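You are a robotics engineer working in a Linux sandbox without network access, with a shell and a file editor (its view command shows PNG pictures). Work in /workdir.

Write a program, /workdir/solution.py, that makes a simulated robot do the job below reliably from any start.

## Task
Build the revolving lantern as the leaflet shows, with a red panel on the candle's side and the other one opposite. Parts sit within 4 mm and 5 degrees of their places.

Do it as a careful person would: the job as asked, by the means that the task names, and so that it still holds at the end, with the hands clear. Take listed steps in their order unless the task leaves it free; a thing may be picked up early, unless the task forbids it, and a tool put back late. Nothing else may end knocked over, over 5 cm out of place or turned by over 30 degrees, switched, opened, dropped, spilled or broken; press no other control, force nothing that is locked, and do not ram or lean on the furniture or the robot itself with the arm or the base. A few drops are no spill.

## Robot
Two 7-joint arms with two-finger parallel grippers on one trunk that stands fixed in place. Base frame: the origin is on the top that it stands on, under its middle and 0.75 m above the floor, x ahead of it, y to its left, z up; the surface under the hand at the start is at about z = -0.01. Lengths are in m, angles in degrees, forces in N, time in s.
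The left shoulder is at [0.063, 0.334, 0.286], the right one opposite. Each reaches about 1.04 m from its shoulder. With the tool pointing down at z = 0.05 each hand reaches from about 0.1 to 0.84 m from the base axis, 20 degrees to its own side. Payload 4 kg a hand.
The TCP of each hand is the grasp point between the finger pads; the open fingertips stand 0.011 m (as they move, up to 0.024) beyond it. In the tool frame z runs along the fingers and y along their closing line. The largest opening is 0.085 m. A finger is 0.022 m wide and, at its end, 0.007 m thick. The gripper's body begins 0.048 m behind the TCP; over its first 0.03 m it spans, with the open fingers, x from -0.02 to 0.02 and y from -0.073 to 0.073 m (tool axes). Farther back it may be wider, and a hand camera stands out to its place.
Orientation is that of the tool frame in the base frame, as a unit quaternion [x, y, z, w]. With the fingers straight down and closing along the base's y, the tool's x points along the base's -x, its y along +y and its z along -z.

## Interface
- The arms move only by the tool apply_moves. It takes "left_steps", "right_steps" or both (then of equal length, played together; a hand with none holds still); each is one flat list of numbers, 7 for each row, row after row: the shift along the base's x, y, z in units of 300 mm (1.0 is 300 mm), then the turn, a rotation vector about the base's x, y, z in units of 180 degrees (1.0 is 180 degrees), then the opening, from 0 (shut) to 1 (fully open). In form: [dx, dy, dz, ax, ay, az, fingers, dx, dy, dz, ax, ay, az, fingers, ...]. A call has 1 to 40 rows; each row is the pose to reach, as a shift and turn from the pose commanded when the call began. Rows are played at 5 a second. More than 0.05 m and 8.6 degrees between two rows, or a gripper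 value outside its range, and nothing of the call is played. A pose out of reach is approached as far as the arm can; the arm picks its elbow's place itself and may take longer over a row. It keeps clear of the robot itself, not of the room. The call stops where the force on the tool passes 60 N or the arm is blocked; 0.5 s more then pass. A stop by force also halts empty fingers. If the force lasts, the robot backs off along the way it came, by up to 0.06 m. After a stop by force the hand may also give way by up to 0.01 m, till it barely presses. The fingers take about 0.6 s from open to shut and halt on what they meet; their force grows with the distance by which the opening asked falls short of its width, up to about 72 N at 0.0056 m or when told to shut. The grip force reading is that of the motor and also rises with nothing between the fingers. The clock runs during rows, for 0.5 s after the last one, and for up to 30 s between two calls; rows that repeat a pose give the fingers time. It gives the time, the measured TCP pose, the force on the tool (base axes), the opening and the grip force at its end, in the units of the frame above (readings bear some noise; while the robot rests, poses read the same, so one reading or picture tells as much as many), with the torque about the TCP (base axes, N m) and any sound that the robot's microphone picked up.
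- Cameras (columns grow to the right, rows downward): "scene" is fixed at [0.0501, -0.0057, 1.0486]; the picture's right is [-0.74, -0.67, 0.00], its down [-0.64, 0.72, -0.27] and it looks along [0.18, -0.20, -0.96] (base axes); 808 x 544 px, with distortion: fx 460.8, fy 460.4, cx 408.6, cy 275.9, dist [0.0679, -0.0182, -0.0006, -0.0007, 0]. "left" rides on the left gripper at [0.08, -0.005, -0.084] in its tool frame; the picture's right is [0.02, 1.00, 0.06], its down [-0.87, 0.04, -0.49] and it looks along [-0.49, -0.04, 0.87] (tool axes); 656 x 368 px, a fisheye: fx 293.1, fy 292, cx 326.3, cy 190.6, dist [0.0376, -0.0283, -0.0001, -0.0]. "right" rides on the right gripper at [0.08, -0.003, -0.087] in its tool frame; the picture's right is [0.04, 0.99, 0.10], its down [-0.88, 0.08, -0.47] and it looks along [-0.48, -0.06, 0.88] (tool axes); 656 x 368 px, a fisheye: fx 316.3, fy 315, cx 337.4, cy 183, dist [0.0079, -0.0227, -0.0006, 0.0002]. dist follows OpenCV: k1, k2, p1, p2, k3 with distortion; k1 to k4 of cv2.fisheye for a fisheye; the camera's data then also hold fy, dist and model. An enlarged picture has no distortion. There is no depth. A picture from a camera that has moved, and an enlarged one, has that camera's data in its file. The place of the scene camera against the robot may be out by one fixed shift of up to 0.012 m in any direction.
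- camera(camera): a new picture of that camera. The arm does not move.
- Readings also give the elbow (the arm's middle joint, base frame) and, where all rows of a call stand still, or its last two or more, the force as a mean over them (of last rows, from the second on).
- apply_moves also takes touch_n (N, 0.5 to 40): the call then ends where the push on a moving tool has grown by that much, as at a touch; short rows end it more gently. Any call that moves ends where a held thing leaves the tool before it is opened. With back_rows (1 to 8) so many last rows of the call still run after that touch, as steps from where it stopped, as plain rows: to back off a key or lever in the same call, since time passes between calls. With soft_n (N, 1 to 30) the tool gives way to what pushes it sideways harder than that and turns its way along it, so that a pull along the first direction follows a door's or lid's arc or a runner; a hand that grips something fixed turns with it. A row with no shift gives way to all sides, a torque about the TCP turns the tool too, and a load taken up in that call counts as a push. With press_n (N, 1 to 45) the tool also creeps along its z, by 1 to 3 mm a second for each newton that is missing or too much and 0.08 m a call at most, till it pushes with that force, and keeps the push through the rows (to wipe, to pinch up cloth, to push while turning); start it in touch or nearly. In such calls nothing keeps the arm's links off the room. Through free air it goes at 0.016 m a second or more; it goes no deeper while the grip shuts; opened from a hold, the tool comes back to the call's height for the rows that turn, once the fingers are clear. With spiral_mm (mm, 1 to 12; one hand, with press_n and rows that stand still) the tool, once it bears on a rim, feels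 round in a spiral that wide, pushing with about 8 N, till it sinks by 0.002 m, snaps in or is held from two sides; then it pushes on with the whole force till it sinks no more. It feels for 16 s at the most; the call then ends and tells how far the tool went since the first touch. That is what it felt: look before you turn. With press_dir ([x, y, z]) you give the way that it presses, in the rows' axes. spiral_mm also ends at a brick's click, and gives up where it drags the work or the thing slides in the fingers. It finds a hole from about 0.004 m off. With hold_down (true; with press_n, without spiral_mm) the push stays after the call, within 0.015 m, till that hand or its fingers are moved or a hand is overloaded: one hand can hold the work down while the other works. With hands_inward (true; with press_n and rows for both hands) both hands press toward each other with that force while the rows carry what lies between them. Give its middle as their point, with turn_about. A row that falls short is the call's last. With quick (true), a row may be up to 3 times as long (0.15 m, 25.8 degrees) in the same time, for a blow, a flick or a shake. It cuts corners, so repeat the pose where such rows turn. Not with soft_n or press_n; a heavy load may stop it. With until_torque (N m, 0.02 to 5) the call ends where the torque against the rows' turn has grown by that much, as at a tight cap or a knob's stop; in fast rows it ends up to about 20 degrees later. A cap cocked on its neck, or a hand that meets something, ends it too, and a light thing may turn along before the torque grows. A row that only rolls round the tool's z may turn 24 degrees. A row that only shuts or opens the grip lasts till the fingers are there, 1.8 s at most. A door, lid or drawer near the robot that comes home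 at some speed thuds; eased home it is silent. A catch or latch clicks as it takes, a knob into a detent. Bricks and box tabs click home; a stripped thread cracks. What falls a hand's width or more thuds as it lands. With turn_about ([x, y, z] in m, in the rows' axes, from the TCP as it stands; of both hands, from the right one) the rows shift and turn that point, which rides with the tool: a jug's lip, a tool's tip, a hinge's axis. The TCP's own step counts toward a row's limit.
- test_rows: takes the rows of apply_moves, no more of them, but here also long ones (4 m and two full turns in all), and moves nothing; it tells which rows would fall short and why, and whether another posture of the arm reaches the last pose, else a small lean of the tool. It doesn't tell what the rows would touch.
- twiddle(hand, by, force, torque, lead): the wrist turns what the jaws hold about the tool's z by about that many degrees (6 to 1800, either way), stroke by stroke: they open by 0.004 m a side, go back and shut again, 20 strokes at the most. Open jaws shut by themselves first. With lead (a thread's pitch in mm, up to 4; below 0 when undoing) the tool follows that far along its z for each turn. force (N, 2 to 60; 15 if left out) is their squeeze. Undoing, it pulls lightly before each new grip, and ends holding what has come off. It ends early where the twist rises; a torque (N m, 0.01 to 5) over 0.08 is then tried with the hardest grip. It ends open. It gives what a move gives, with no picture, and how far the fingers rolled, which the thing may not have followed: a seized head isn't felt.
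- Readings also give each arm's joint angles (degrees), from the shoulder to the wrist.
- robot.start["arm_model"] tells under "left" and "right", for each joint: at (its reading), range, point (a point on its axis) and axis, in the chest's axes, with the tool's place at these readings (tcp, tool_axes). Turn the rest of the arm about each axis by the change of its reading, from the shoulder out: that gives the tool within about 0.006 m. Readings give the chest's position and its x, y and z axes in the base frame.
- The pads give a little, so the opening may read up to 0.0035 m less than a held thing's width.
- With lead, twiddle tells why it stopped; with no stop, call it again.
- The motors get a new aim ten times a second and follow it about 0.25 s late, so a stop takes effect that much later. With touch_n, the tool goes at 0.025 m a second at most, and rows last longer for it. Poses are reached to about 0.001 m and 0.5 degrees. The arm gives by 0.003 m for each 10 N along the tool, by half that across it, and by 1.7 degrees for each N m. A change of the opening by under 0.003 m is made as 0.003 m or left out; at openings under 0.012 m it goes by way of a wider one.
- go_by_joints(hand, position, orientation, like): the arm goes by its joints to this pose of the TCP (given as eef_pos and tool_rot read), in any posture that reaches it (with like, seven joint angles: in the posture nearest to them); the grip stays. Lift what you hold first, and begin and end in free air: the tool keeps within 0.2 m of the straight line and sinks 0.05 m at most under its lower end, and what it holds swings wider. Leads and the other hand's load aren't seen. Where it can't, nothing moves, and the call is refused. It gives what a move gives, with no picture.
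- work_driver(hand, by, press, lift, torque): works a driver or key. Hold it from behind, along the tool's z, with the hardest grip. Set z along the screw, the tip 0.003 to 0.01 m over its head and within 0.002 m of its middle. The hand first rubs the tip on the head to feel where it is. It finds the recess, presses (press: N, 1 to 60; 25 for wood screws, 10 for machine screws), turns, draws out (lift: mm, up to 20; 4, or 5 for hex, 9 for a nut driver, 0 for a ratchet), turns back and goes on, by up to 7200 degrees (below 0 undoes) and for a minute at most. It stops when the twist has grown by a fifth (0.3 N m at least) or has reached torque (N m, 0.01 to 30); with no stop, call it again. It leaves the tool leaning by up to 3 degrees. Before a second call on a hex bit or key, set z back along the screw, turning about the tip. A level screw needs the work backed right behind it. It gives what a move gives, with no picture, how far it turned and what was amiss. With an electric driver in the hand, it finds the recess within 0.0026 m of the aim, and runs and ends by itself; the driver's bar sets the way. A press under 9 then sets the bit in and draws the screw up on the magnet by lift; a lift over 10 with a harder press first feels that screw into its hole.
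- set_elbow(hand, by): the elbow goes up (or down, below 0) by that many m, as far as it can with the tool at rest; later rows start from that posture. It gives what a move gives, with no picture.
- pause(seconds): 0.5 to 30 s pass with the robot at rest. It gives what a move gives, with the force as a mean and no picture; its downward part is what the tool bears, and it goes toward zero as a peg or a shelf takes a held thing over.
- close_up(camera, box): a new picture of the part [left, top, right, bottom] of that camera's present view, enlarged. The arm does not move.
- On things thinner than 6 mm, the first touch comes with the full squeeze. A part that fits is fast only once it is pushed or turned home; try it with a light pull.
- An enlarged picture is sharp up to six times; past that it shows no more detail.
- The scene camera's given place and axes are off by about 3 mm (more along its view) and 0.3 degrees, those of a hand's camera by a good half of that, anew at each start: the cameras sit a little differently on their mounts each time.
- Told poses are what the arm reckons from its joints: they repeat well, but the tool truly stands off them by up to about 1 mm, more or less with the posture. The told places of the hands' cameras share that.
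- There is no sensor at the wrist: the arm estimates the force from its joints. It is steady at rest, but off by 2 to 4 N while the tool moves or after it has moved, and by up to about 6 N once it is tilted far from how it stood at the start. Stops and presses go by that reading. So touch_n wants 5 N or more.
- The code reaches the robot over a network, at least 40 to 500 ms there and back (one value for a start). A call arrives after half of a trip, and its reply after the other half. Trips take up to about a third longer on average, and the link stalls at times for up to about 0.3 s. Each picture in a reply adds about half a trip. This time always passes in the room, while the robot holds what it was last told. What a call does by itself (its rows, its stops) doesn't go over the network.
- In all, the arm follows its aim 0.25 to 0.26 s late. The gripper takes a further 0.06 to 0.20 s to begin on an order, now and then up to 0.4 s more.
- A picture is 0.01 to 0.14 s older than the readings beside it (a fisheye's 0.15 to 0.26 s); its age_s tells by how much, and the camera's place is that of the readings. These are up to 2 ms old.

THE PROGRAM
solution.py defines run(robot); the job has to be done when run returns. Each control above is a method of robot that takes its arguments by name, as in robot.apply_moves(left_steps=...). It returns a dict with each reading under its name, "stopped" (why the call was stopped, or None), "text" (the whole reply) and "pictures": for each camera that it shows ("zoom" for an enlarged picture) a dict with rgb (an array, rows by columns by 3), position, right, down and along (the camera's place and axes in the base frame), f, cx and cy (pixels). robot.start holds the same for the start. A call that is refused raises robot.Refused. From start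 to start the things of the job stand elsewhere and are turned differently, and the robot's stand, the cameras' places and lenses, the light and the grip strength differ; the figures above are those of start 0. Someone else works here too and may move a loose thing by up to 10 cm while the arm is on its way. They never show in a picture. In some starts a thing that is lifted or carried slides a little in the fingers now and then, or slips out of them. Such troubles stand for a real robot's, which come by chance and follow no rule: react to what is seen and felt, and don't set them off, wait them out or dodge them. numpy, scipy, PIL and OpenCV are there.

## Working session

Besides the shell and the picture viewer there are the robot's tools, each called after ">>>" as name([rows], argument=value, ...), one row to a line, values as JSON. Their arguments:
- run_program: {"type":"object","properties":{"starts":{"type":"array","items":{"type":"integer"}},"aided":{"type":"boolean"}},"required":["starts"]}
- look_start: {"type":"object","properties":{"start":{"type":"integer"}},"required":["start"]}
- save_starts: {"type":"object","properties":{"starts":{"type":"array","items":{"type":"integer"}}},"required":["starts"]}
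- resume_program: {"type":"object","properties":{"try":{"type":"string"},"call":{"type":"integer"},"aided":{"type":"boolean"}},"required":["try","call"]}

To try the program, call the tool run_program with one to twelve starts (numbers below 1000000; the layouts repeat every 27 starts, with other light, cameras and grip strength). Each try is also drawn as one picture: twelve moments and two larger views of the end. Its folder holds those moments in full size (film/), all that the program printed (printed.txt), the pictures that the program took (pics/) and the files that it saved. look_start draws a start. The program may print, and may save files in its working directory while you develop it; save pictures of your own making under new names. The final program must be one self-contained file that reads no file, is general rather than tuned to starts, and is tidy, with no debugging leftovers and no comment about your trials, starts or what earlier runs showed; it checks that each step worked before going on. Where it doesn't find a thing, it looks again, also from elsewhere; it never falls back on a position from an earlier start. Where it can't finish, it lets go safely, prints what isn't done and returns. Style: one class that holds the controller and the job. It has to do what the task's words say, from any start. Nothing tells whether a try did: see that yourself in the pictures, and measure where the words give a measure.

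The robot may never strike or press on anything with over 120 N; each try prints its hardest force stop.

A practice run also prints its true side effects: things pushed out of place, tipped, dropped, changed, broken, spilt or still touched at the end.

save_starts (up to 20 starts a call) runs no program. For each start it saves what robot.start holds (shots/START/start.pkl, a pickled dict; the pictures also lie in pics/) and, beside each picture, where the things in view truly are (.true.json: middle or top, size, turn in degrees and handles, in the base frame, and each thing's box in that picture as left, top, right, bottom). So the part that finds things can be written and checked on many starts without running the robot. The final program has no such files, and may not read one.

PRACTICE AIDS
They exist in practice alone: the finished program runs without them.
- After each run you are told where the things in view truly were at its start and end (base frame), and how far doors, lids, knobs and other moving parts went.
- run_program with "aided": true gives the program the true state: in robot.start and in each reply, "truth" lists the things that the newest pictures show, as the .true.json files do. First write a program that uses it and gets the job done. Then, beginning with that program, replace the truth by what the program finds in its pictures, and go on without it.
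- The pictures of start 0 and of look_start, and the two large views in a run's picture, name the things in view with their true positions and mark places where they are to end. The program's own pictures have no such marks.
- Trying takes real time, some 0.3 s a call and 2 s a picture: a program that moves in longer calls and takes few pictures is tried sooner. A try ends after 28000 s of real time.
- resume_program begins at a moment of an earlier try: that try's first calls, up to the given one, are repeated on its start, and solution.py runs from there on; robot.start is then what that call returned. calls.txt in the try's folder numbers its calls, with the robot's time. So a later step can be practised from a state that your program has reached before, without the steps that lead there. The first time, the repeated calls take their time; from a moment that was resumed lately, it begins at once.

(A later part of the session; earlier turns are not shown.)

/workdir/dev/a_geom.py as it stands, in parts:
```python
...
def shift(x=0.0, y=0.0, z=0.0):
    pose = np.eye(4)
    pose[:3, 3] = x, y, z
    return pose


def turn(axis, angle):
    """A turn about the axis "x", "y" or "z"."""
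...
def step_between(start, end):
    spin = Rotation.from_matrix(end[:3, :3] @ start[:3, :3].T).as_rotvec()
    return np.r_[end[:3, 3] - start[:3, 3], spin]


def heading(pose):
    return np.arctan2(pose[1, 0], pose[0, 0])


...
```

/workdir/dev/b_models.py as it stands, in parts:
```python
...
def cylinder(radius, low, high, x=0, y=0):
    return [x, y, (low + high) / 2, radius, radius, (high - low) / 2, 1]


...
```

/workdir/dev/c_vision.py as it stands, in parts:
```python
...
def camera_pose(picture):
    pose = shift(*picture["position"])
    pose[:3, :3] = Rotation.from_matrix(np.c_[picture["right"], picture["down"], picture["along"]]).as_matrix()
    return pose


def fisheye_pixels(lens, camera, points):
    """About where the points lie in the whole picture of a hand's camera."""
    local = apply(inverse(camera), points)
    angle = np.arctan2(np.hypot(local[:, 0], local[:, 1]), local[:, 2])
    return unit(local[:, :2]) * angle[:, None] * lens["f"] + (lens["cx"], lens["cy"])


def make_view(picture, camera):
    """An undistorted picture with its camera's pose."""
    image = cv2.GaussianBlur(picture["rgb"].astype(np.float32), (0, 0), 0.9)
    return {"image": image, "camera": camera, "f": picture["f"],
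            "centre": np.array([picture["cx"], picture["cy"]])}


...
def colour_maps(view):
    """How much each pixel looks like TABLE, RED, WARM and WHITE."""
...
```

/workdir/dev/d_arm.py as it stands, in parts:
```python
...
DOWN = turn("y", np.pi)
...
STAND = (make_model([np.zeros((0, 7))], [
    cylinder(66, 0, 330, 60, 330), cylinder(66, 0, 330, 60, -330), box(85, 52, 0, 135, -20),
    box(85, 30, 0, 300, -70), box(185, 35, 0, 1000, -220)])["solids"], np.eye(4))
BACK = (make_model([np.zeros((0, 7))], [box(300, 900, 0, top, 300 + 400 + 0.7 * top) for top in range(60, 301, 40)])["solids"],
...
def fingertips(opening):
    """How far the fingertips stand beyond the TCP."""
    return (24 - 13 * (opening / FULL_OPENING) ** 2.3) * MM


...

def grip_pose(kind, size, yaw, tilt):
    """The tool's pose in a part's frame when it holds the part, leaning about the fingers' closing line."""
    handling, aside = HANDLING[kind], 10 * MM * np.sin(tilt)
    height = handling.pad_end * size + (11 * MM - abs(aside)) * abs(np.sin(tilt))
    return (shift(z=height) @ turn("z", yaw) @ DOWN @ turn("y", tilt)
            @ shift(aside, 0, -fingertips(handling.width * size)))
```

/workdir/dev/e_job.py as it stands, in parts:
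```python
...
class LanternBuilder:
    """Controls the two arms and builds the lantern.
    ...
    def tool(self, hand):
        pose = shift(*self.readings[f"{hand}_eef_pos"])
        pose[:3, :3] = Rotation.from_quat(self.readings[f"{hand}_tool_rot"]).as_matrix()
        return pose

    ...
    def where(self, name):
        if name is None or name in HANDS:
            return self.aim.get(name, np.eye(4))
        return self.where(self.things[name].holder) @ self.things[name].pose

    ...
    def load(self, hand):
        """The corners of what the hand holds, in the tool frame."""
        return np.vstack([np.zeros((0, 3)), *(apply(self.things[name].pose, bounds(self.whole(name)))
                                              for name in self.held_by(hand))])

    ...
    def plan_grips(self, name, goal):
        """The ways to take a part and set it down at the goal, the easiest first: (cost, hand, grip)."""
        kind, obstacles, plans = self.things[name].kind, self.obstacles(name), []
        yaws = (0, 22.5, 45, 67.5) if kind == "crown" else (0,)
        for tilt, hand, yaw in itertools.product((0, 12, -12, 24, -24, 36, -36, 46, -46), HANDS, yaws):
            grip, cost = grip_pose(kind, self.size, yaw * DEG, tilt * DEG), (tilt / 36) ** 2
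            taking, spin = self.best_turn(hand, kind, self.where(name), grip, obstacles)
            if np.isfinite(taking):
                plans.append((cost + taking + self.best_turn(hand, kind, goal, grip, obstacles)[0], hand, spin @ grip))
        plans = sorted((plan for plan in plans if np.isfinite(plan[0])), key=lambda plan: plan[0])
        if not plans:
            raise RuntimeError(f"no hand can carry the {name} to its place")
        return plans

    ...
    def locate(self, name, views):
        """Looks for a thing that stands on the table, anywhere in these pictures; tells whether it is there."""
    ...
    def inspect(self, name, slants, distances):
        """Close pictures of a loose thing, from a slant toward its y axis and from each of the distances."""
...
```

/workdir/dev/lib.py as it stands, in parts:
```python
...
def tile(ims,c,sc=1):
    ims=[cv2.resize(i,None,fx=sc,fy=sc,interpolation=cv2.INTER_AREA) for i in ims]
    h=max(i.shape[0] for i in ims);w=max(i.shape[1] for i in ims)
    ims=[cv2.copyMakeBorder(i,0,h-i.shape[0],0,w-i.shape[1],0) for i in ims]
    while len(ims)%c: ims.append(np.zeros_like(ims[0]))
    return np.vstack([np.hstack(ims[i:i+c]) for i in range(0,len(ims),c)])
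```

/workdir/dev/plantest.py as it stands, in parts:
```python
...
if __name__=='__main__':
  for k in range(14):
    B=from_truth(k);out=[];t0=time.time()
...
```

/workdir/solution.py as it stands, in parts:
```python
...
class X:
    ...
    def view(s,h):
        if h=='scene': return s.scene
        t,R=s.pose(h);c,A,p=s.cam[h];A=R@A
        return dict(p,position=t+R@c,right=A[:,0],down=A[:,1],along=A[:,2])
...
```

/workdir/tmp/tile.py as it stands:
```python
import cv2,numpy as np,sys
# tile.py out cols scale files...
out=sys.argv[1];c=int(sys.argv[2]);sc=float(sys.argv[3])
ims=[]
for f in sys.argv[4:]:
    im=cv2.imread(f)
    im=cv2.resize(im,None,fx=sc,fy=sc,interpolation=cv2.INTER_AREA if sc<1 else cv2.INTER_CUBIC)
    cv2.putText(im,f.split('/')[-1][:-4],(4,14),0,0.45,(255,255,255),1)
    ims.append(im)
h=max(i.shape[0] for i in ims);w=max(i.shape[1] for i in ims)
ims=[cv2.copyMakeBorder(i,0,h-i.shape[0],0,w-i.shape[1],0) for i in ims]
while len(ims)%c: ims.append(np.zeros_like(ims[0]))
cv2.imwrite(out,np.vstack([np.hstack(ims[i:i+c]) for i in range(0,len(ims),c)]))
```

```bash
cd /workdir && python3 - <<'E'
s=open('dev/d_arm.py').read()
s=s.replace("""    cylinder(66, 0, 330, 60, 330), cylinder(66, 0, 330, 60, -330), box(85, 52, 0, 135, -20),
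    box(85, 30, 0, 300, -70), box(185, 35, 0, 1000, -220)])""","""    *(cylinder(radius, low, 340, 60, y) for y in (330, -330) for radius, low in ((58, 0), (74, 220))),
    box(85, 52, 0, 135, -20), box(85, 30, 0, 300, -70), box(185, 35, 0, 1000, -220)])""")
s=s[:s.index("def grip_pose")]+'''def grips(kind, size):
    """The tool poses, in a part's frame, in which it can be held, each with a cost.

    The tool may lean about the fingers' closing line, which brings near and far places into reach.
    """
    handling = HANDLING[kind]
    for tilt in np.array([0, 12, -12, 24, -24, 36, -36, 46, -46, 54, -54]) * DEG:
        aside = 10 * MM * np.sin(tilt)
        height = handling.pad_end * size + (11 * MM - abs(aside)) * abs(np.sin(tilt))
        grip = shift(z=height) @ DOWN @ turn("y", tilt) @ shift(aside, 0, -fingertips(handling.width * size))
        yield 3 * tilt ** 2, grip
        if kind == "panel" and tilt:
            yield 3 * tilt ** 2 + 1, shift(np.sign(tilt) * 17 * MM) @ grip
        if kind == "crown":
            yield from ((3 * tilt ** 2, turn("z", yaw * DEG) @ grip) for yaw in (30, 60))


'''
open('dev/d_arm.py','w').write(s)
s=open('dev/e_job.py').read()
s=s.replace("""        yaws = (0, 22.5, 45, 67.5) if kind == "crown" else (0,)
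        for tilt, hand, yaw in itertools.product((0, 12, -12, 24, -24, 36, -36, 46, -46), HANDS, yaws):
            grip, cost = grip_pose(kind, self.size, yaw * DEG, tilt * DEG), (tilt / 36) ** 2
""","""        for hand, (cost, grip) in itertools.product(HANDS, grips(kind, self.size)):
""")
open('dev/e_job.py','w').write(s)
E
sed -i 's/for k in range(14):\n    B=from_truth(k);out/XX/; s/^  for k in range(14):/  for k in (map(int,sys.argv[1:]) if sys.argv[1:] else range(14)):/' dev/plantest.py; python3 dev/plantest.py 0 3 5 6
cat > dev/debug.py <<'E'


# ======== development wrapper
import pickle,time,traceback,inspect
np.set_printoptions(precision=1,suppress=True,linewidth=200)
_LOG=dict(views=[],fits=[],calls=[]);_F=open('log.txt','w');_B=[None];_T0=time.time()
def _say(*a):
    print(f"{_B[0].readings['time_s']:6.1f}",*a,file=_F,flush=True)
class _Robot:
    def __init__(s,r): s.r=r;s.start=r.start;s.Refused=r.Refused;s.last=None
    def __getattr__(s,n):
        def f(**kw):
            r=getattr(s.r,n)(**kw);s.last=r;s.kw=kw;_LOG['calls'].append(n)
            if r.get('stopped'): _say('  STOP',n,r['stopped'])
            x=[l for l in r['text'].split('\n') if not l.startswith(('left','right','time_s','chest'))]
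            if x and n not in('close_up','camera'): _say('  TEXT',' / '.join(x)[:300])
            return r
        return f
_match=match;_fit=fit;_depth=[0]
def _rec(fn,view,model,p0,a,k,res):
    who=inspect.stack()[2];tag=who.function;nm=who.frame.f_locals.get('name','')
    _LOG['fits'].append(dict(view=view['id'],tag=tag,name=nm,fn=fn,model=model,args=a,kw=k,res=res,p0=p0))
    if tag not in('locate','measure_base'):
        d=step_between(p0,res[0]);_say(f"   fit#{len(_LOG['fits'])-1} v{view['id']} {tag} {nm} share {res[2]:.2f} size {res[1]:.3f} d",d[:3]*1000,d[3:]/DEG)
def match(view,model,*a,**k):
    _depth[0]+=1;res=_match(view,model,*a,**k);_depth[0]-=1;_rec('match',view,model,a[0][0],a,k,res);return res
def fit(view,model,*a,**k):
    res=_fit(view,model,*a,**k)
    if not _depth[0]: _rec('fit',view,model,a[0],a,k,res)
    return res
def _fmt(v):
    if isinstance(v,np.ndarray) and v.shape==(4,4): return f'<{v[0,3]*1000:.1f} {v[1,3]*1000:.1f} {v[2,3]*1000:.1f} y{heading(v)/DEG:.1f} t{np.degrees(np.arcsin(v[2,0])):.1f}>'
    if isinstance(v,(float,np.floating)): return f'{v:.4f}'
    if isinstance(v,(str,int,bool,np.bool_)) or v is None: return str(v)
    return '.'
def _wrap(n):
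    g=getattr(LanternBuilder,n)
    def f(self,*a,**k):
        if n=='build_in':
            pickle.dump({k:v for k,v in self.__dict__.items() if k not in('robot','readings')},open(f"state_{len(_LOG['calls'])}.pkl",'wb'))
            _say('=====',a[0],'call',len(_LOG['calls']),'real',round(time.time()-_T0))
        try: r=g(self,*a,**k)
        except RuntimeError as e: _say(' !',n,e);raise
        x=''
        if n in('set_fingers','feel_down'): x=f"w {self.readings[a[0]+'_gripper_width']} g {self.readings[a[0]+'_gripper_force']} F {self.readings[a[0]+'_force']} e {step_between(self.aim[a[0]],self.tool(a[0]))*([1000]*3+[57.3]*3)}"
        if n=='swing': x=f"q {self.readings[a[0]+'_joint angles']}"
        if n=='locate' and r: x=_fmt(self.where(a[0]))
        if n=='measure_base': x=f'size {self.size:.4f} table {self.table:.4f} '+_fmt(self.where('base'))
        _say(' ',n,*map(_fmt,a),'->',_fmt(r),x);return r
    setattr(LanternBuilder,n,f)
for _n in 'build_in swing set_fingers feel_down locate measure_base rack_follows grasp insert draw_out calibrate find_dropped'.split():
    if hasattr(LanternBuilder,_n): _wrap(_n)
_snap=LanternBuilder.snap
def _snap2(self,hand,points):
    v=_snap(self,hand,points);v['id']=len(_LOG['views']);r=self.robot.last
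    cv2.imwrite(f"v{v['id']}.png",r['pictures']['zoom']['rgb'][:,:,::-1])
    _LOG['views'].append(dict({k:x for k,x in v.items() if k!='image'},truth=r.get('truth'),box=self.robot.kw['box'],told=camera_pose(r['pictures']['zoom']),t=self.readings['time_s'],points=points[::10],size=self.size,table=self.table))
    return v
LanternBuilder.snap=_snap2
def run(robot):
    B=_B[0]=LanternBuilder(_Robot(robot))
    try: MAIN(B)
    except Exception: print(traceback.format_exc()[-700:]);_say(traceback.format_exc())
    _LOG['lens']={h:{k:v for k,v in p.items() if k!='rgb'} for h,p in B.lens.items()};_LOG['mount']=B.mount;_LOG['told']=B.told_mount
    pickle.dump(_LOG,open('log.pkl','wb'));print('real',round(time.time()-_T0),'cpu',round(time.process_time()))
E
cat > mk.sh <<'E'
#!/bin/bash
# usage: mk.sh final | mk.sh 'python body of MAIN(B)'
cd /workdir; cat dev/[a-z]_*.py > solution.py
if [ "$1" != final ]; then cat dev/debug.py >> solution.py; printf 'def MAIN(B):\n%s\n' "${1:-    B.run()}" >> solution.py; fi
python3 -m py_compile solution.py
E
chmod +x mk.sh; ./mk.sh '    for h in HANDS: B.park(h);B.calibrate(h)
    views=[v for s in SURVEY for v in B.overview(*s)]'
```

```text
derived from 5
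0 ca:l-36/4.8 sp:l-12/0.4 dr:r-12/0.5 po:r-24/1.0 po:r12/0.5 po:l-0/0.0 po:r-0/0.0 [r-0] ye:r-24/1.5 ye:r-0/0.6 re:r-36/1.8 re:r-12/0.3 cr:r-12/0.5 12
3 ca:l12/1.8 sp:r-0/0.1 dr:l12/0.5 po:r-0/0.1 po:r-0/0.0 po:r-0/0.0 po:r-0/0.0 [r-0] ye:r-24/1.6 ye:r-24/1.4 re:r-36/2.0 re:r-12/0.5 cr:r-0/0.6 12
derived from 5
panels derived from 4
5 ca:l-12/1.5 sp:l-36/3.0 dr:l-12/0.6 po:l-0/0.1 po:l-12/0.2 po:l-12/0.3 po:l-24/0.6 [r-24] ye:l-0/0.6 ye:l-0/0.6 re:l-0/0.3 re:l-0/0.3 cr:r-12/0.6 8
6 ca:l12/1.6 sp:r-0/0.3 dr:l12/0.7 po:r-12/0.5 po:l-12/0.1 po:r-0/0.0 po:r-0/0.0 [r-0] ye:l36/3.6 ye:r-36/2.9 FAIL no hand can carry the red panel 1 to its place re:r-12/0.5 cr:r-0/0.5 12
```

>>> run_program(starts=[0,2,5,6,12,13], aided=true)

```text
start 0: the program ran to its end; ended at 62 s after 22 calls; force stops 0; side effects: none; picture: runs/014_start0/film.png
truly, at the start (base frame, m): lantern base middle [0.136, -0.167, 0.011], turned -94.0 degrees; lantern post middle [0.21, 0.192, 0.075], turned 179.0 degrees; lantern post middle [0.21, 0.138, 0.075], turned 178.0 degrees; lantern post middle [0.21, 0.085, 0.075], turned 90.0 degrees; lantern post middle [0.211, 0.032, 0.075], turned 0.0 degrees; spindle middle [0.211, -0.021, 0.046], turned 99.0 degrees; short candle middle [0.095, 0.013, 0.007], turned 166.0 degrees; fish drum middle [0.307, -0.17, 0.019], turned -19.0 degrees; red panel middle [0.277, -0.367, 0.052], turned 78.0 degrees; yellow panel middle [0.361, -0.386, 0.052], turned 78.0 degrees; yellow panel middle [0.236, -0.359, 0.052], turned -102.0 degrees; red panel middle [0.319, -0.377, 0.052], turned -102.0 degrees; lantern crown middle [0.279, -0.604, 0.012], turned -14.0 degrees; leaflet middle [0.58, -0.175, 0.12], turned -87.0 degrees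; stack of craft paper middle [0.526, -0.623, -0.004], turned -71.0 degrees; panel rack middle [0.299, -0.372, 0.003], turned -102.0 degrees
truly, at the end (base frame, m): lantern base middle [0.136, -0.167, 0.011], turned -94.0 degrees; lantern post middle [0.21, 0.192, 0.075], turned 179.0 degrees; lantern post middle [0.21, 0.138, 0.075], turned 178.0 degrees; lantern post middle [0.21, 0.085, 0.075], turned 90.0 degrees; lantern post middle [0.211, 0.032, 0.075], turned 0.0 degrees; spindle middle [0.211, -0.021, 0.046], turned 99.0 degrees; short candle middle [0.095, 0.013, 0.007], turned 166.0 degrees; fish drum middle [0.307, -0.17, 0.019], turned -19.0 degrees; red panel middle [0.277, -0.367, 0.052], turned 78.0 degrees; yellow panel middle [0.361, -0.386, 0.052], turned 78.0 degrees; yellow panel middle [0.236, -0.359, 0.052], turned -102.0 degrees; red panel middle [0.319, -0.377, 0.052], turned -102.0 degrees; lantern crown middle [0.279, -0.604, 0.012], turned -14.0 degrees
real 46 cpu 1

start 2: the program ran to its end; ended at 61 s after 22 calls; force stops 0; side effects: none; picture: runs/014_start2/film.png
truly, at the start (base frame, m): lantern base middle [0.341, -0.104, 0.015], turned 178.0 degrees; lantern post middle [0.1, 0.214, 0.077], turned 95.0 degrees; lantern post middle [0.115, 0.007, 0.077], turned -86.0 degrees; lantern post middle [0.108, 0.11, 0.077], turned 94.0 degrees; lantern post middle [0.112, 0.059, 0.077], turned 94.0 degrees; spindle middle [0.104, 0.162, 0.049], turned 174.0 degrees; short candle middle [0.375, 0.248, 0.011], turned -102.0 degrees; fish drum middle [0.091, -0.156, 0.023], turned -130.0 degrees; red panel middle [0.372, -0.315, 0.055], turned -84.0 degrees; yellow panel middle [0.33, -0.319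, 0.055], turned -84.0 degrees; yellow panel middle [0.289, -0.323, 0.055], turned -84.0 degrees; red panel middle [0.415, -0.31, 0.055], turned -84.0 degrees; lantern crown middle [0.306, -0.502, 0.016], turned -105.0 degrees; panel rack middle [0.352, -0.317, 0.007], turned -84.0 degrees; leaflet middle [0.599, -0.098, 0.122], turned -101.0 degrees; mosquito coil box middle [0.655, 0.297, 0.057], turned -120.0 degrees
truly, at the end (base frame, m): lantern base middle [0.341, -0.104, 0.015], turned 178.0 degrees; lantern post middle [0.1, 0.214, 0.077], turned 95.0 degrees; lantern post middle [0.115, 0.007, 0.077], turned -86.0 degrees; lantern post middle [0.108, 0.11, 0.077], turned 94.0 degrees; lantern post middle [0.112, 0.059, 0.077], turned 94.0 degrees; spindle middle [0.104, 0.162, 0.049], turned 174.0 degrees; short candle middle [0.375, 0.248, 0.011], turned -102.0 degrees; fish drum middle [0.091, -0.156, 0.023], turned -130.0 degrees; red panel middle [0.372, -0.315, 0.055], turned -84.0 degrees; yellow panel middle [0.33, -0.319, 0.055], turned -84.0 degrees; yellow panel middle [0.289, -0.323, 0.055], turned -84.0 degrees; red panel middle [0.415, -0.31, 0.055], turned -84.0 degrees; lantern crown middle [0.306, -0.502, 0.016], turned -105.0 degrees
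real 47 cpu 1

start 5: the program ran to its end; ended at 62 s after 22 calls; force stops 0; side effects: none; picture: runs/014_start5/film.png
truly, at the start (base frame, m): lantern base middle [0.309, 0.129, 0.01], turned -127.0 degrees; lantern post middle [0.237, 0.5, 0.072], turned 74.0 degrees; lantern post middle [0.223, 0.451, 0.072], turned -108.0 degrees; lantern post middle [0.209, 0.402, 0.072], turned 76.0 degrees; lantern post middle [0.181, 0.304, 0.072], turned 74.0 degrees; spindle middle [0.195, 0.353, 0.044], turned 2.0 degrees; short candle middle [0.419, 0.55, 0.007], turned -70.0 degrees; fish drum middle [0.134, 0.146, 0.019], turned -123.0 degrees; red panel middle [0.235, -0.06, 0.05], turned -103.0 degrees; yellow panel middle [0.193, -0.05, 0.05], turned 77.0 degrees; yellow panel middle [0.156, -0.042, 0.05], turned -103.0 degrees; red panel middle [0.275, -0.07, 0.05], turned 77.0 degrees; lantern crown middle [0.327, -0.288, 0.011], turned 96.0 degrees; stack of craft paper middle [0.629, 0.553, -0.003], turned -50.0 degrees; leaflet middle [0.594, 0.198, 0.116], turned -95.0 degrees; mosquito coil box middle [0.758, 0.471, 0.055], turned -134.0 degrees
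truly, at the end (base frame, m): lantern base middle [0.309, 0.129, 0.01], turned -127.0 degrees; lantern post middle [0.237, 0.5, 0.072], turned 74.0 degrees; lantern post middle [0.223, 0.451, 0.072], turned -108.0 degrees; lantern post middle [0.209, 0.402, 0.072], turned 76.0 degrees; lantern post middle [0.181, 0.304, 0.072], turned 74.0 degrees; spindle middle [0.195, 0.353, 0.044], turned 2.0 degrees; short candle middle [0.419, 0.55, 0.007], turned -70.0 degrees; fish drum middle [0.134, 0.146, 0.019], turned -123.0 degrees; red panel middle [0.235, -0.06, 0.05], turned -103.0 degrees; yellow panel middle [0.193, -0.05, 0.05], turned 77.0 degrees; yellow panel middle [0.156, -0.042, 0.05], turned -103.0 degrees; red panel middle [0.275, -0.07, 0.05], turned 77.0 degrees; lantern crown middle [0.327, -0.288, 0.011], turned 96.0 degrees; post rack middle [0.209, 0.402, 0.005], turned -106.0 degrees
real 47 cpu 1

start 6: the program ran to its end; ended at 63 s after 22 calls; force stops 0; side effects: none; picture: runs/014_start6/film.png
truly, at the start (base frame, m): lantern base middle [0.333, -0.122, 0.018], turned 104.0 degrees; lantern post middle [0.174, 0.231, 0.081], turned -75.0 degrees; lantern post middle [0.191, 0.181, 0.081], turned -68.0 degrees; lantern post middle [0.243, 0.031, 0.082], turned -161.0 degrees; lantern post middle [0.226, 0.081, 0.081], turned 21.0 degrees; spindle middle [0.209, 0.131, 0.052], turned 112.0 degrees; short candle middle [0.414, 0.029, 0.014], turned -44.0 degrees; fish drum middle [0.132, -0.172, 0.026], turned 45.0 degrees; red panel middle [0.189, -0.322, 0.059], turned -92.0 degrees; yellow panel middle [0.147, -0.321, 0.059], turned -92.0 degrees; yellow panel middle [0.274, -0.325, 0.059], turned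 88.0 degrees; red panel middle [0.232, -0.324, 0.059], turned 88.0 degrees; lantern crown middle [0.378, -0.538, 0.019], turned -17.0 degrees; leaflet middle [0.578, -0.193, 0.139], turned -82.0 degrees; post rack middle [0.209, 0.131, 0.012], turned -71.0 degrees; panel rack middle [0.211, -0.323, 0.01], turned -92.0 degrees
truly, at the end (base frame, m): lantern base middle [0.333, -0.122, 0.018], turned 104.0 degrees; lantern post middle [0.174, 0.231, 0.081], turned -75.0 degrees; lantern post middle [0.191, 0.181, 0.081], turned -68.0 degrees; lantern post middle [0.243, 0.031, 0.082], turned -161.0 degrees; lantern post middle [0.226, 0.081, 0.081], turned 21.0 degrees; spindle middle [0.209, 0.131, 0.052], turned 112.0 degrees; short candle middle [0.414, 0.029, 0.014], turned -44.0 degrees; fish drum middle [0.132, -0.172, 0.026], turned 45.0 degrees; red panel middle [0.189, -0.322, 0.059], turned -92.0 degrees; yellow panel middle [0.147, -0.321, 0.059], turned -92.0 degrees; yellow panel middle [0.274, -0.325, 0.059], turned 88.0 degrees; red panel middle [0.232, -0.324, 0.059], turned 88.0 degrees; lantern crown middle [0.378, -0.538, 0.019], turned -17.0 degrees
real 47 cpu 1

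start 12: the program ran to its end; ended at 65 s after 22 calls; force stops 0; side effects: none; picture: runs/014_start12/film.png
truly, at the start (base frame, m): lantern base middle [0.183, -0.061, 0.01], turned -87.0 degrees; lantern post middle [0.263, 0.344, 0.066], turned 84.0 degrees; lantern post middle [0.254, 0.252, 0.066], turned 177.0 degrees; lantern post middle [0.244, 0.159, 0.066], turned -96.0 degrees; lantern post middle [0.249, 0.205, 0.066], turned 84.0 degrees; spindle middle [0.258, 0.298, 0.04], turned 139.0 degrees; short candle middle [0.015, 0.234, 0.007], turned -13.0 degrees; fish drum middle [0.365, 0.167, 0.017], turned 171.0 degrees; red panel middle [0.203, -0.235, 0.046], turned -109.0 degrees; yellow panel middle [0.168, -0.223, 0.046], turned -109.0 degrees; yellow panel middle [0.274, -0.259, 0.046], turned 71.0 degrees; red panel middle [0.239, -0.247, 0.046], turned 71.0 degrees; lantern crown middle [0.284, -0.533, 0.01], turned -104.0 degrees; leaflet middle [0.575, -0.114, 0.123], turned -78.0 degrees; stack of craft paper middle [0.542, -0.531, -0.002], turned -136.0 degrees; panel rack middle [0.221, -0.241, 0.003], turned -109.0 degrees
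truly, at the end (base frame, m): lantern base middle [0.183, -0.061, 0.01], turned -87.0 degrees; lantern post middle [0.263, 0.344, 0.066], turned 84.0 degrees; lantern post middle [0.254, 0.252, 0.066], turned 177.0 degrees; lantern post middle [0.244, 0.159, 0.066], turned -96.0 degrees; lantern post middle [0.249, 0.205, 0.066], turned 84.0 degrees; spindle middle [0.258, 0.298, 0.04], turned 139.0 degrees; short candle middle [0.015, 0.234, 0.007], turned -13.0 degrees; fish drum middle [0.365, 0.167, 0.017], turned 171.0 degrees; red panel middle [0.203, -0.235, 0.046], turned -109.0 degrees; yellow panel middle [0.168, -0.223, 0.046], turned -109.0 degrees; yellow panel middle [0.274, -0.259, 0.046], turned 71.0 degrees; red panel middle [0.239, -0.247, 0.046], turned 71.0 degrees; lantern crown middle [0.284, -0.533, 0.01], turned -104.0 degrees
real 48 cpu 1

start 13: the program ran to its end; ended at 66 s after 22 calls; force stops 0; side effects: none; picture: runs/014_start13/film.png
truly, at the start (base frame, m): lantern base middle [0.198, -0.021, 0.015], turned 89.0 degrees; lantern post middle [0.162, 0.296, 0.073], turned -92.0 degrees; lantern post middle [0.157, 0.151, 0.073], turned 88.0 degrees; lantern post middle [0.164, 0.344, 0.073], turned -95.0 degrees; lantern post middle [0.159, 0.199, 0.073], turned 174.0 degrees; spindle middle [0.161, 0.247, 0.046], turned 70.0 degrees; short candle middle [0.284, 0.237, 0.012], turned 62.0 degrees; fish drum middle [0.344, 0.157, 0.022], turned 118.0 degrees; red panel middle [0.209, -0.191, 0.052], turned -87.0 degrees; yellow panel middle [0.169, -0.193, 0.052], turned -87.0 degrees; yellow panel middle [0.285, -0.187, 0.052], turned 93.0 degrees; red panel middle [0.247, -0.189, 0.052],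 turned -87.0 degrees; lantern crown middle [0.233, -0.438, 0.016], turned -92.0 degrees; leaflet middle [0.549, 0.008, 0.133], turned -99.0 degrees; panel rack middle [0.228, -0.19, 0.008], turned -87.0 degrees; post rack middle [0.161, 0.247, 0.01], turned -92.0 degrees
truly, at the end (base frame, m): lantern base middle [0.198, -0.021, 0.015], turned 89.0 degrees; lantern post middle [0.162, 0.296, 0.073], turned -92.0 degrees; lantern post middle [0.157, 0.151, 0.073], turned 88.0 degrees; lantern post middle [0.164, 0.344, 0.073], turned -95.0 degrees; lantern post middle [0.159, 0.199, 0.073], turned 174.0 degrees; spindle middle [0.161, 0.247, 0.046], turned 70.0 degrees; short candle middle [0.284, 0.237, 0.012], turned 62.0 degrees; fish drum middle [0.344, 0.157, 0.022], turned 118.0 degrees; red panel middle [0.209, -0.191, 0.052], turned -87.0 degrees; yellow panel middle [0.169, -0.193, 0.052], turned -87.0 degrees; yellow panel middle [0.285, -0.187, 0.052], turned 93.0 degrees; red panel middle [0.247, -0.189, 0.052], turned -87.0 degrees; lantern crown middle [0.233, -0.438, 0.016], turned -92.0 degrees
real 48 cpu 1
```

```bash
cd /workdir; cat runs/014_start2/log.txt; python3 tmp/tile.py tmp/a.png 4 0.6 runs/014_start2/v[0-6].png runs/014_start12/v[2-6].png; python3 - <<'E'
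exec(open('/workdir/dev/lib.py').read())
L=pickle.load(open('/workdir/runs/014_start2/log.pkl','rb'))
for v in L['views'][:4]:
    im=cv2.imread(f"/workdir/runs/014_start2/v{v['id']}.png");l=L['lens'][v['hand']]
    H,W=im.shape[:2];c=np.array([(0,0),(W,0),(W,H),(0,H),(W/2,H/2)])
    print(v['box'],im.shape,v['f'],v['centre'],l['f'],l['cx'],l['cy'],fisheye_pixels(l,np.eye(4),np.c_[(c-v['centre'])/v['f'],np.ones(5)]).round().tolist())
E
```

```text
   5.3   swing left <280.0 620.0 360.0 y-0.0 t-0.0> -> None q [-49.8, 6.7, 3.9, 89.5, -0.5, 83.6, 53.6]
   5.3   set_fingers left 0.0850 -> None w 0.0851 g 0.0 F [-0.8, -0.2, 0.5] e [-0.5 -0.5  0.   0.1 -0.2  0. ]
   6.3    fit#0 v0 calibrate  share 0.97 size 1.000 d [-1.9  1.9  1.3] [0. 0. 0.]
   6.3   calibrate left -> True 
  17.3   swing right <280.0 -620.0 360.0 y-0.0 t-0.0> -> None q [-52.0, 7.0, 1.4, 89.2, -0.3, 83.8, 53.2]
  17.3   set_fingers right 0.0850 -> None w 0.0851 g 0.1 F [0.2, -0.2, -0.5] e [-0.4 -0.3 -0.2  0.1 -0.1 -0.2]
  18.4    fit#1 v1 calibrate  share 0.74 size 1.000 d [-3.7 -1.5 -0.7] [-0. -0. -0.]
  18.4   calibrate right -> True 
  26.1   swing left <234.0 421.9 469.6 y90.0 t15.0> -> None q [-6.5, -17.8, -1.2, 92.6, 14.9, 103.4, -80.8]
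  34.8   swing left <280.0 620.0 360.0 y-0.0 t-0.0> -> None q [-50.5, 6.9, 2.9, 89.4, -0.3, 83.7, 53.2]
  40.9   swing right <230.6 187.1 468.3 y90.0 t15.0> -> None q [66.5, 23.8, -4.1, 48.4, -3.5, 93.5, 19.3]
  44.5   swing right <230.6 -52.9 468.3 y90.0 t15.0> -> None q [51.2, -6.6, 1.9, 84.9, -9.4, 90.1, 39.9]
  49.6   swing right <230.6 -312.9 468.3 y90.0 t15.0> -> None q [-17.3, -17.1, 1.8, 92.5, -14.3, 108.8, 104.8]
  60.2   swing right <229.4 -467.1 468.3 y-90.0 t15.0> -> None q [-20.4, -17.2, -0.9, 92.5, 14.1, 99.5, -67.5]
[161, 235, 504, 368] (656, 656, 3) 474.6 [298.8 101.6] 309.6 320.2 179.9 [[148.0, 121.0], [518.0, 124.0], [479.0, 426.0], [184.0, 432.0], [338.0, 318.0]]
[105, 220, 473, 368] (656, 656, 3) 427.2 [389.  145.6] 324.9 313.7 192.7 [[79.0, 105.0], [490.0, 96.0], [454.0, 461.0], [120.0, 447.0], [270.0, 323.0]]
[145, 16, 498, 264] (656, 656, 3) 474.6 [324.9 408. ] 309.6 320.2 179.9 [[160.0, -22.0], [483.0, -21.0], [498.0, 313.0], [145.0, 313.0], [322.0, 128.0]]
[121, 13, 498, 284] (656, 656, 3) 414.9 [338.3 415.8] 324.9 313.7 192.7 [[127.0, -37.0], [491.0, -40.0], [512.0, 343.0], [106.0, 340.0], [306.0, 125.0]]
```

View /workdir/tmp/a.png

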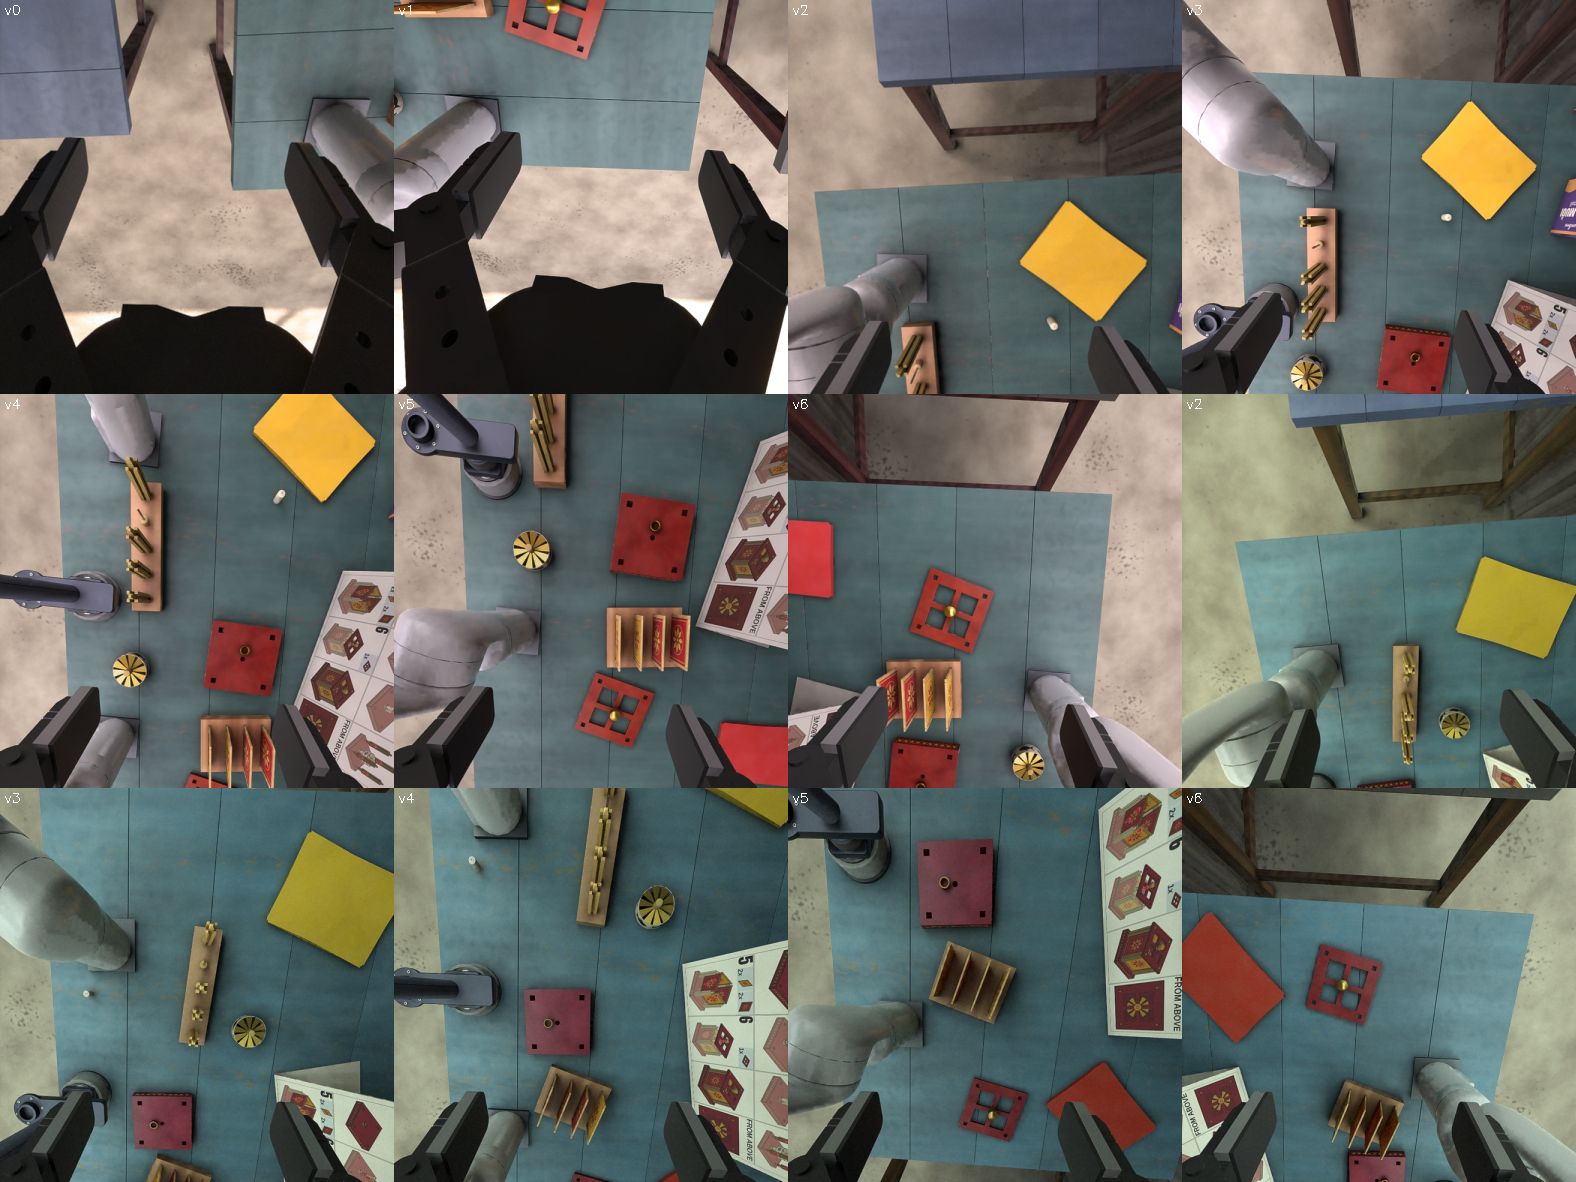

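```bash
cd /workdir && cat >> dev/lib.py <<'E'
def loadrun(run):
    L=pickle.load(open(f'/workdir/runs/{run}/log.pkl','rb'));L['run']=run;return L
def getview(L,i):
    v=dict(L['views'][i]);v['rgb']=cv2.imread(f"/workdir/runs/{L['run']}/v{i}.png")[:,:,::-1]
    v['image']=make_view(dict(rgb=v['rgb'],f=1,cx=0,cy=0),None)['image'];return v
TN={'base':'lantern base','post rack':'post rack','panel rack':'panel rack','crown':'lantern crown','drum':'fish drum','candle':'short candle'}
def blank():
    return LanternBuilder(SimpleNamespace(start=pickle.load(open('/workdir/shots/0/start.pkl','rb'))))
E
cat > dev/loctest.py <<'E'
exec(open('/workdir/dev/lib.py').read())
_m=match;R=[]
import inspect
def match(*a,**k):
    r=_m(*a,**k);R.append((inspect.stack()[1].frame.f_locals.get('colour'),r[2],r[0]));return r
for run in sys.argv[1:]:
    L=loadrun(os.path.basename(run));V=[getview(L,v['id']) for v in L['views'][:9] if v['camera'][2,3]>0.5];T={t['name']:t for v in V for t in v['truth']}
    B=blank();print(run)
    for n,tn in TN.items():
        t0=time.time();R.clear();ok=B.locate(n,V)
        if tn not in T: print('  ',n,ok,'no truth');continue
        c=np.array(T[tn]['centre'][:2]);e=lambda P:np.linalg.norm(P[:2,3]-c)*1000
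        g=[r for r in R if e(r[2])<8];b=[r for r in R if e(r[2])>=8];f=lambda l:'%.2f*%.2f e%.0f'%(lambda r:(r[0],r[1],e(r[2])))(max(l,key=lambda r:r[0]*r[1])) if l else '-'
        print('  ',n,ok,'good',f(g),len(g),'bad',f(b),len(b),round(time.time()-t0,1))
        if n=='base': B.size=T[tn]['size'][0]/0.15;B.table=T[tn]['foot_top_z'][0]
E
python3 dev/loctest.py runs/014*
```

```text
runs/014_start0
   base True good 0.80*0.80 e2 2 bad 0.82*0.67 e446 13 2.0
   post rack True no truth
   panel rack True good 0.99*0.77 e4 3 bad 0.84*0.23 e735 2 1.5
   crown True good 1.00*1.00 e3 2 bad 0.82*0.42 e45 3 0.9
   drum True good 1.00*0.87 e2 3 bad 0.91*0.53 e349 2 0.3
   candle True good 1.00*0.91 e4 3 bad 0.86*0.63 e443 2 0.3
runs/014_start12
   base True good 0.85*0.81 e3 2 bad 0.85*0.57 e9 13 2.1
   post rack True no truth
   panel rack True no truth
   crown True good 1.00*0.98 e3 2 bad 0.82*0.45 e30 3 0.9
   drum True good 0.99*0.86 e2 3 bad 0.92*0.48 e116 2 0.3
   candle True good - 0 bad 0.89*0.77 e526 5 0.3
runs/014_start13
   base True good 1.00*0.94 e2 8 bad 1.00*0.66 e8 7 2.2
   post rack True no truth
   panel rack True no truth
   crown True good 1.00*1.00 e3 2 bad 0.82*0.41 e52 3 0.9
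   drum True good 1.00*0.85 e2 3 bad 0.91*0.52 e181 2 0.3
   candle True good 1.00*1.00 e3 3 bad 0.87*0.63 e372 2 0.3
runs/014_start2
   base True good 1.00*0.77 e1 8 bad 0.83*0.70 e402 7 2.0
   post rack True no truth
   panel rack False no truth
   crown True good 1.00*1.00 e2 2 bad 0.82*0.39 e43 3 1.0
   drum True good 0.96*0.81 e1 4 bad 0.91*0.44 e172 1 0.4
   candle True good 1.00*1.00 e2 3 bad 0.80*0.74 e476 2 0.4
runs/014_start5
   base True good 1.00*0.71 e2 7 bad 0.81*0.55 e10 8 2.2
   post rack True good 0.98*0.77 e1 3 bad 0.88*0.63 e51 2 2.3
   panel rack True no truth
   crown True good 1.00*1.00 e1 3 bad 0.82*0.38 e42 2 1.0
   drum True good 0.99*0.79 e0 3 bad 0.93*0.59 e175 2 0.3
   candle True good 1.00*1.00 e1 2 bad 0.84*0.92 e913 3 0.3
runs/014_start6
   base True good 1.00*0.93 e2 7 bad 0.83*0.68 e410 8 2.2
   post rack True no truth
   panel rack True no truth
   crown True good 1.00*0.98 e1 2 bad 0.81*0.42 e42 3 1.0
   drum True good 0.94*0.75 e1 3 bad 0.92*0.46 e402 2 0.3
   candle True good 1.00*1.00 e1 3 bad 0.84*0.80 e447 2 0.3
```

```bash
cd /workdir && cat > dev/colview.py <<'E'
exec(open('/workdir/dev/lib.py').read())
ims=[]
for a in sys.argv[1:]:
    run,i=a.split(':');v=getview(loadrun(run),int(i));c=colour_maps(v)
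    ims+= [v['rgb'][:,:,::-1],np.clip(c[...,:4]@np.array([(160,0,0),(0,0,200),(0,200,55),(255,255,255)]),0,255).astype(np.uint8)]
cv2.imwrite('/workdir/tmp/a.png',tile(ims,4,0.62))
E
python3 dev/colview.py 014_start0:4 014_start12:3 014_start2:5 014_start5:3 014_start6:4 014_start13:4
```

```text
(no output)
```

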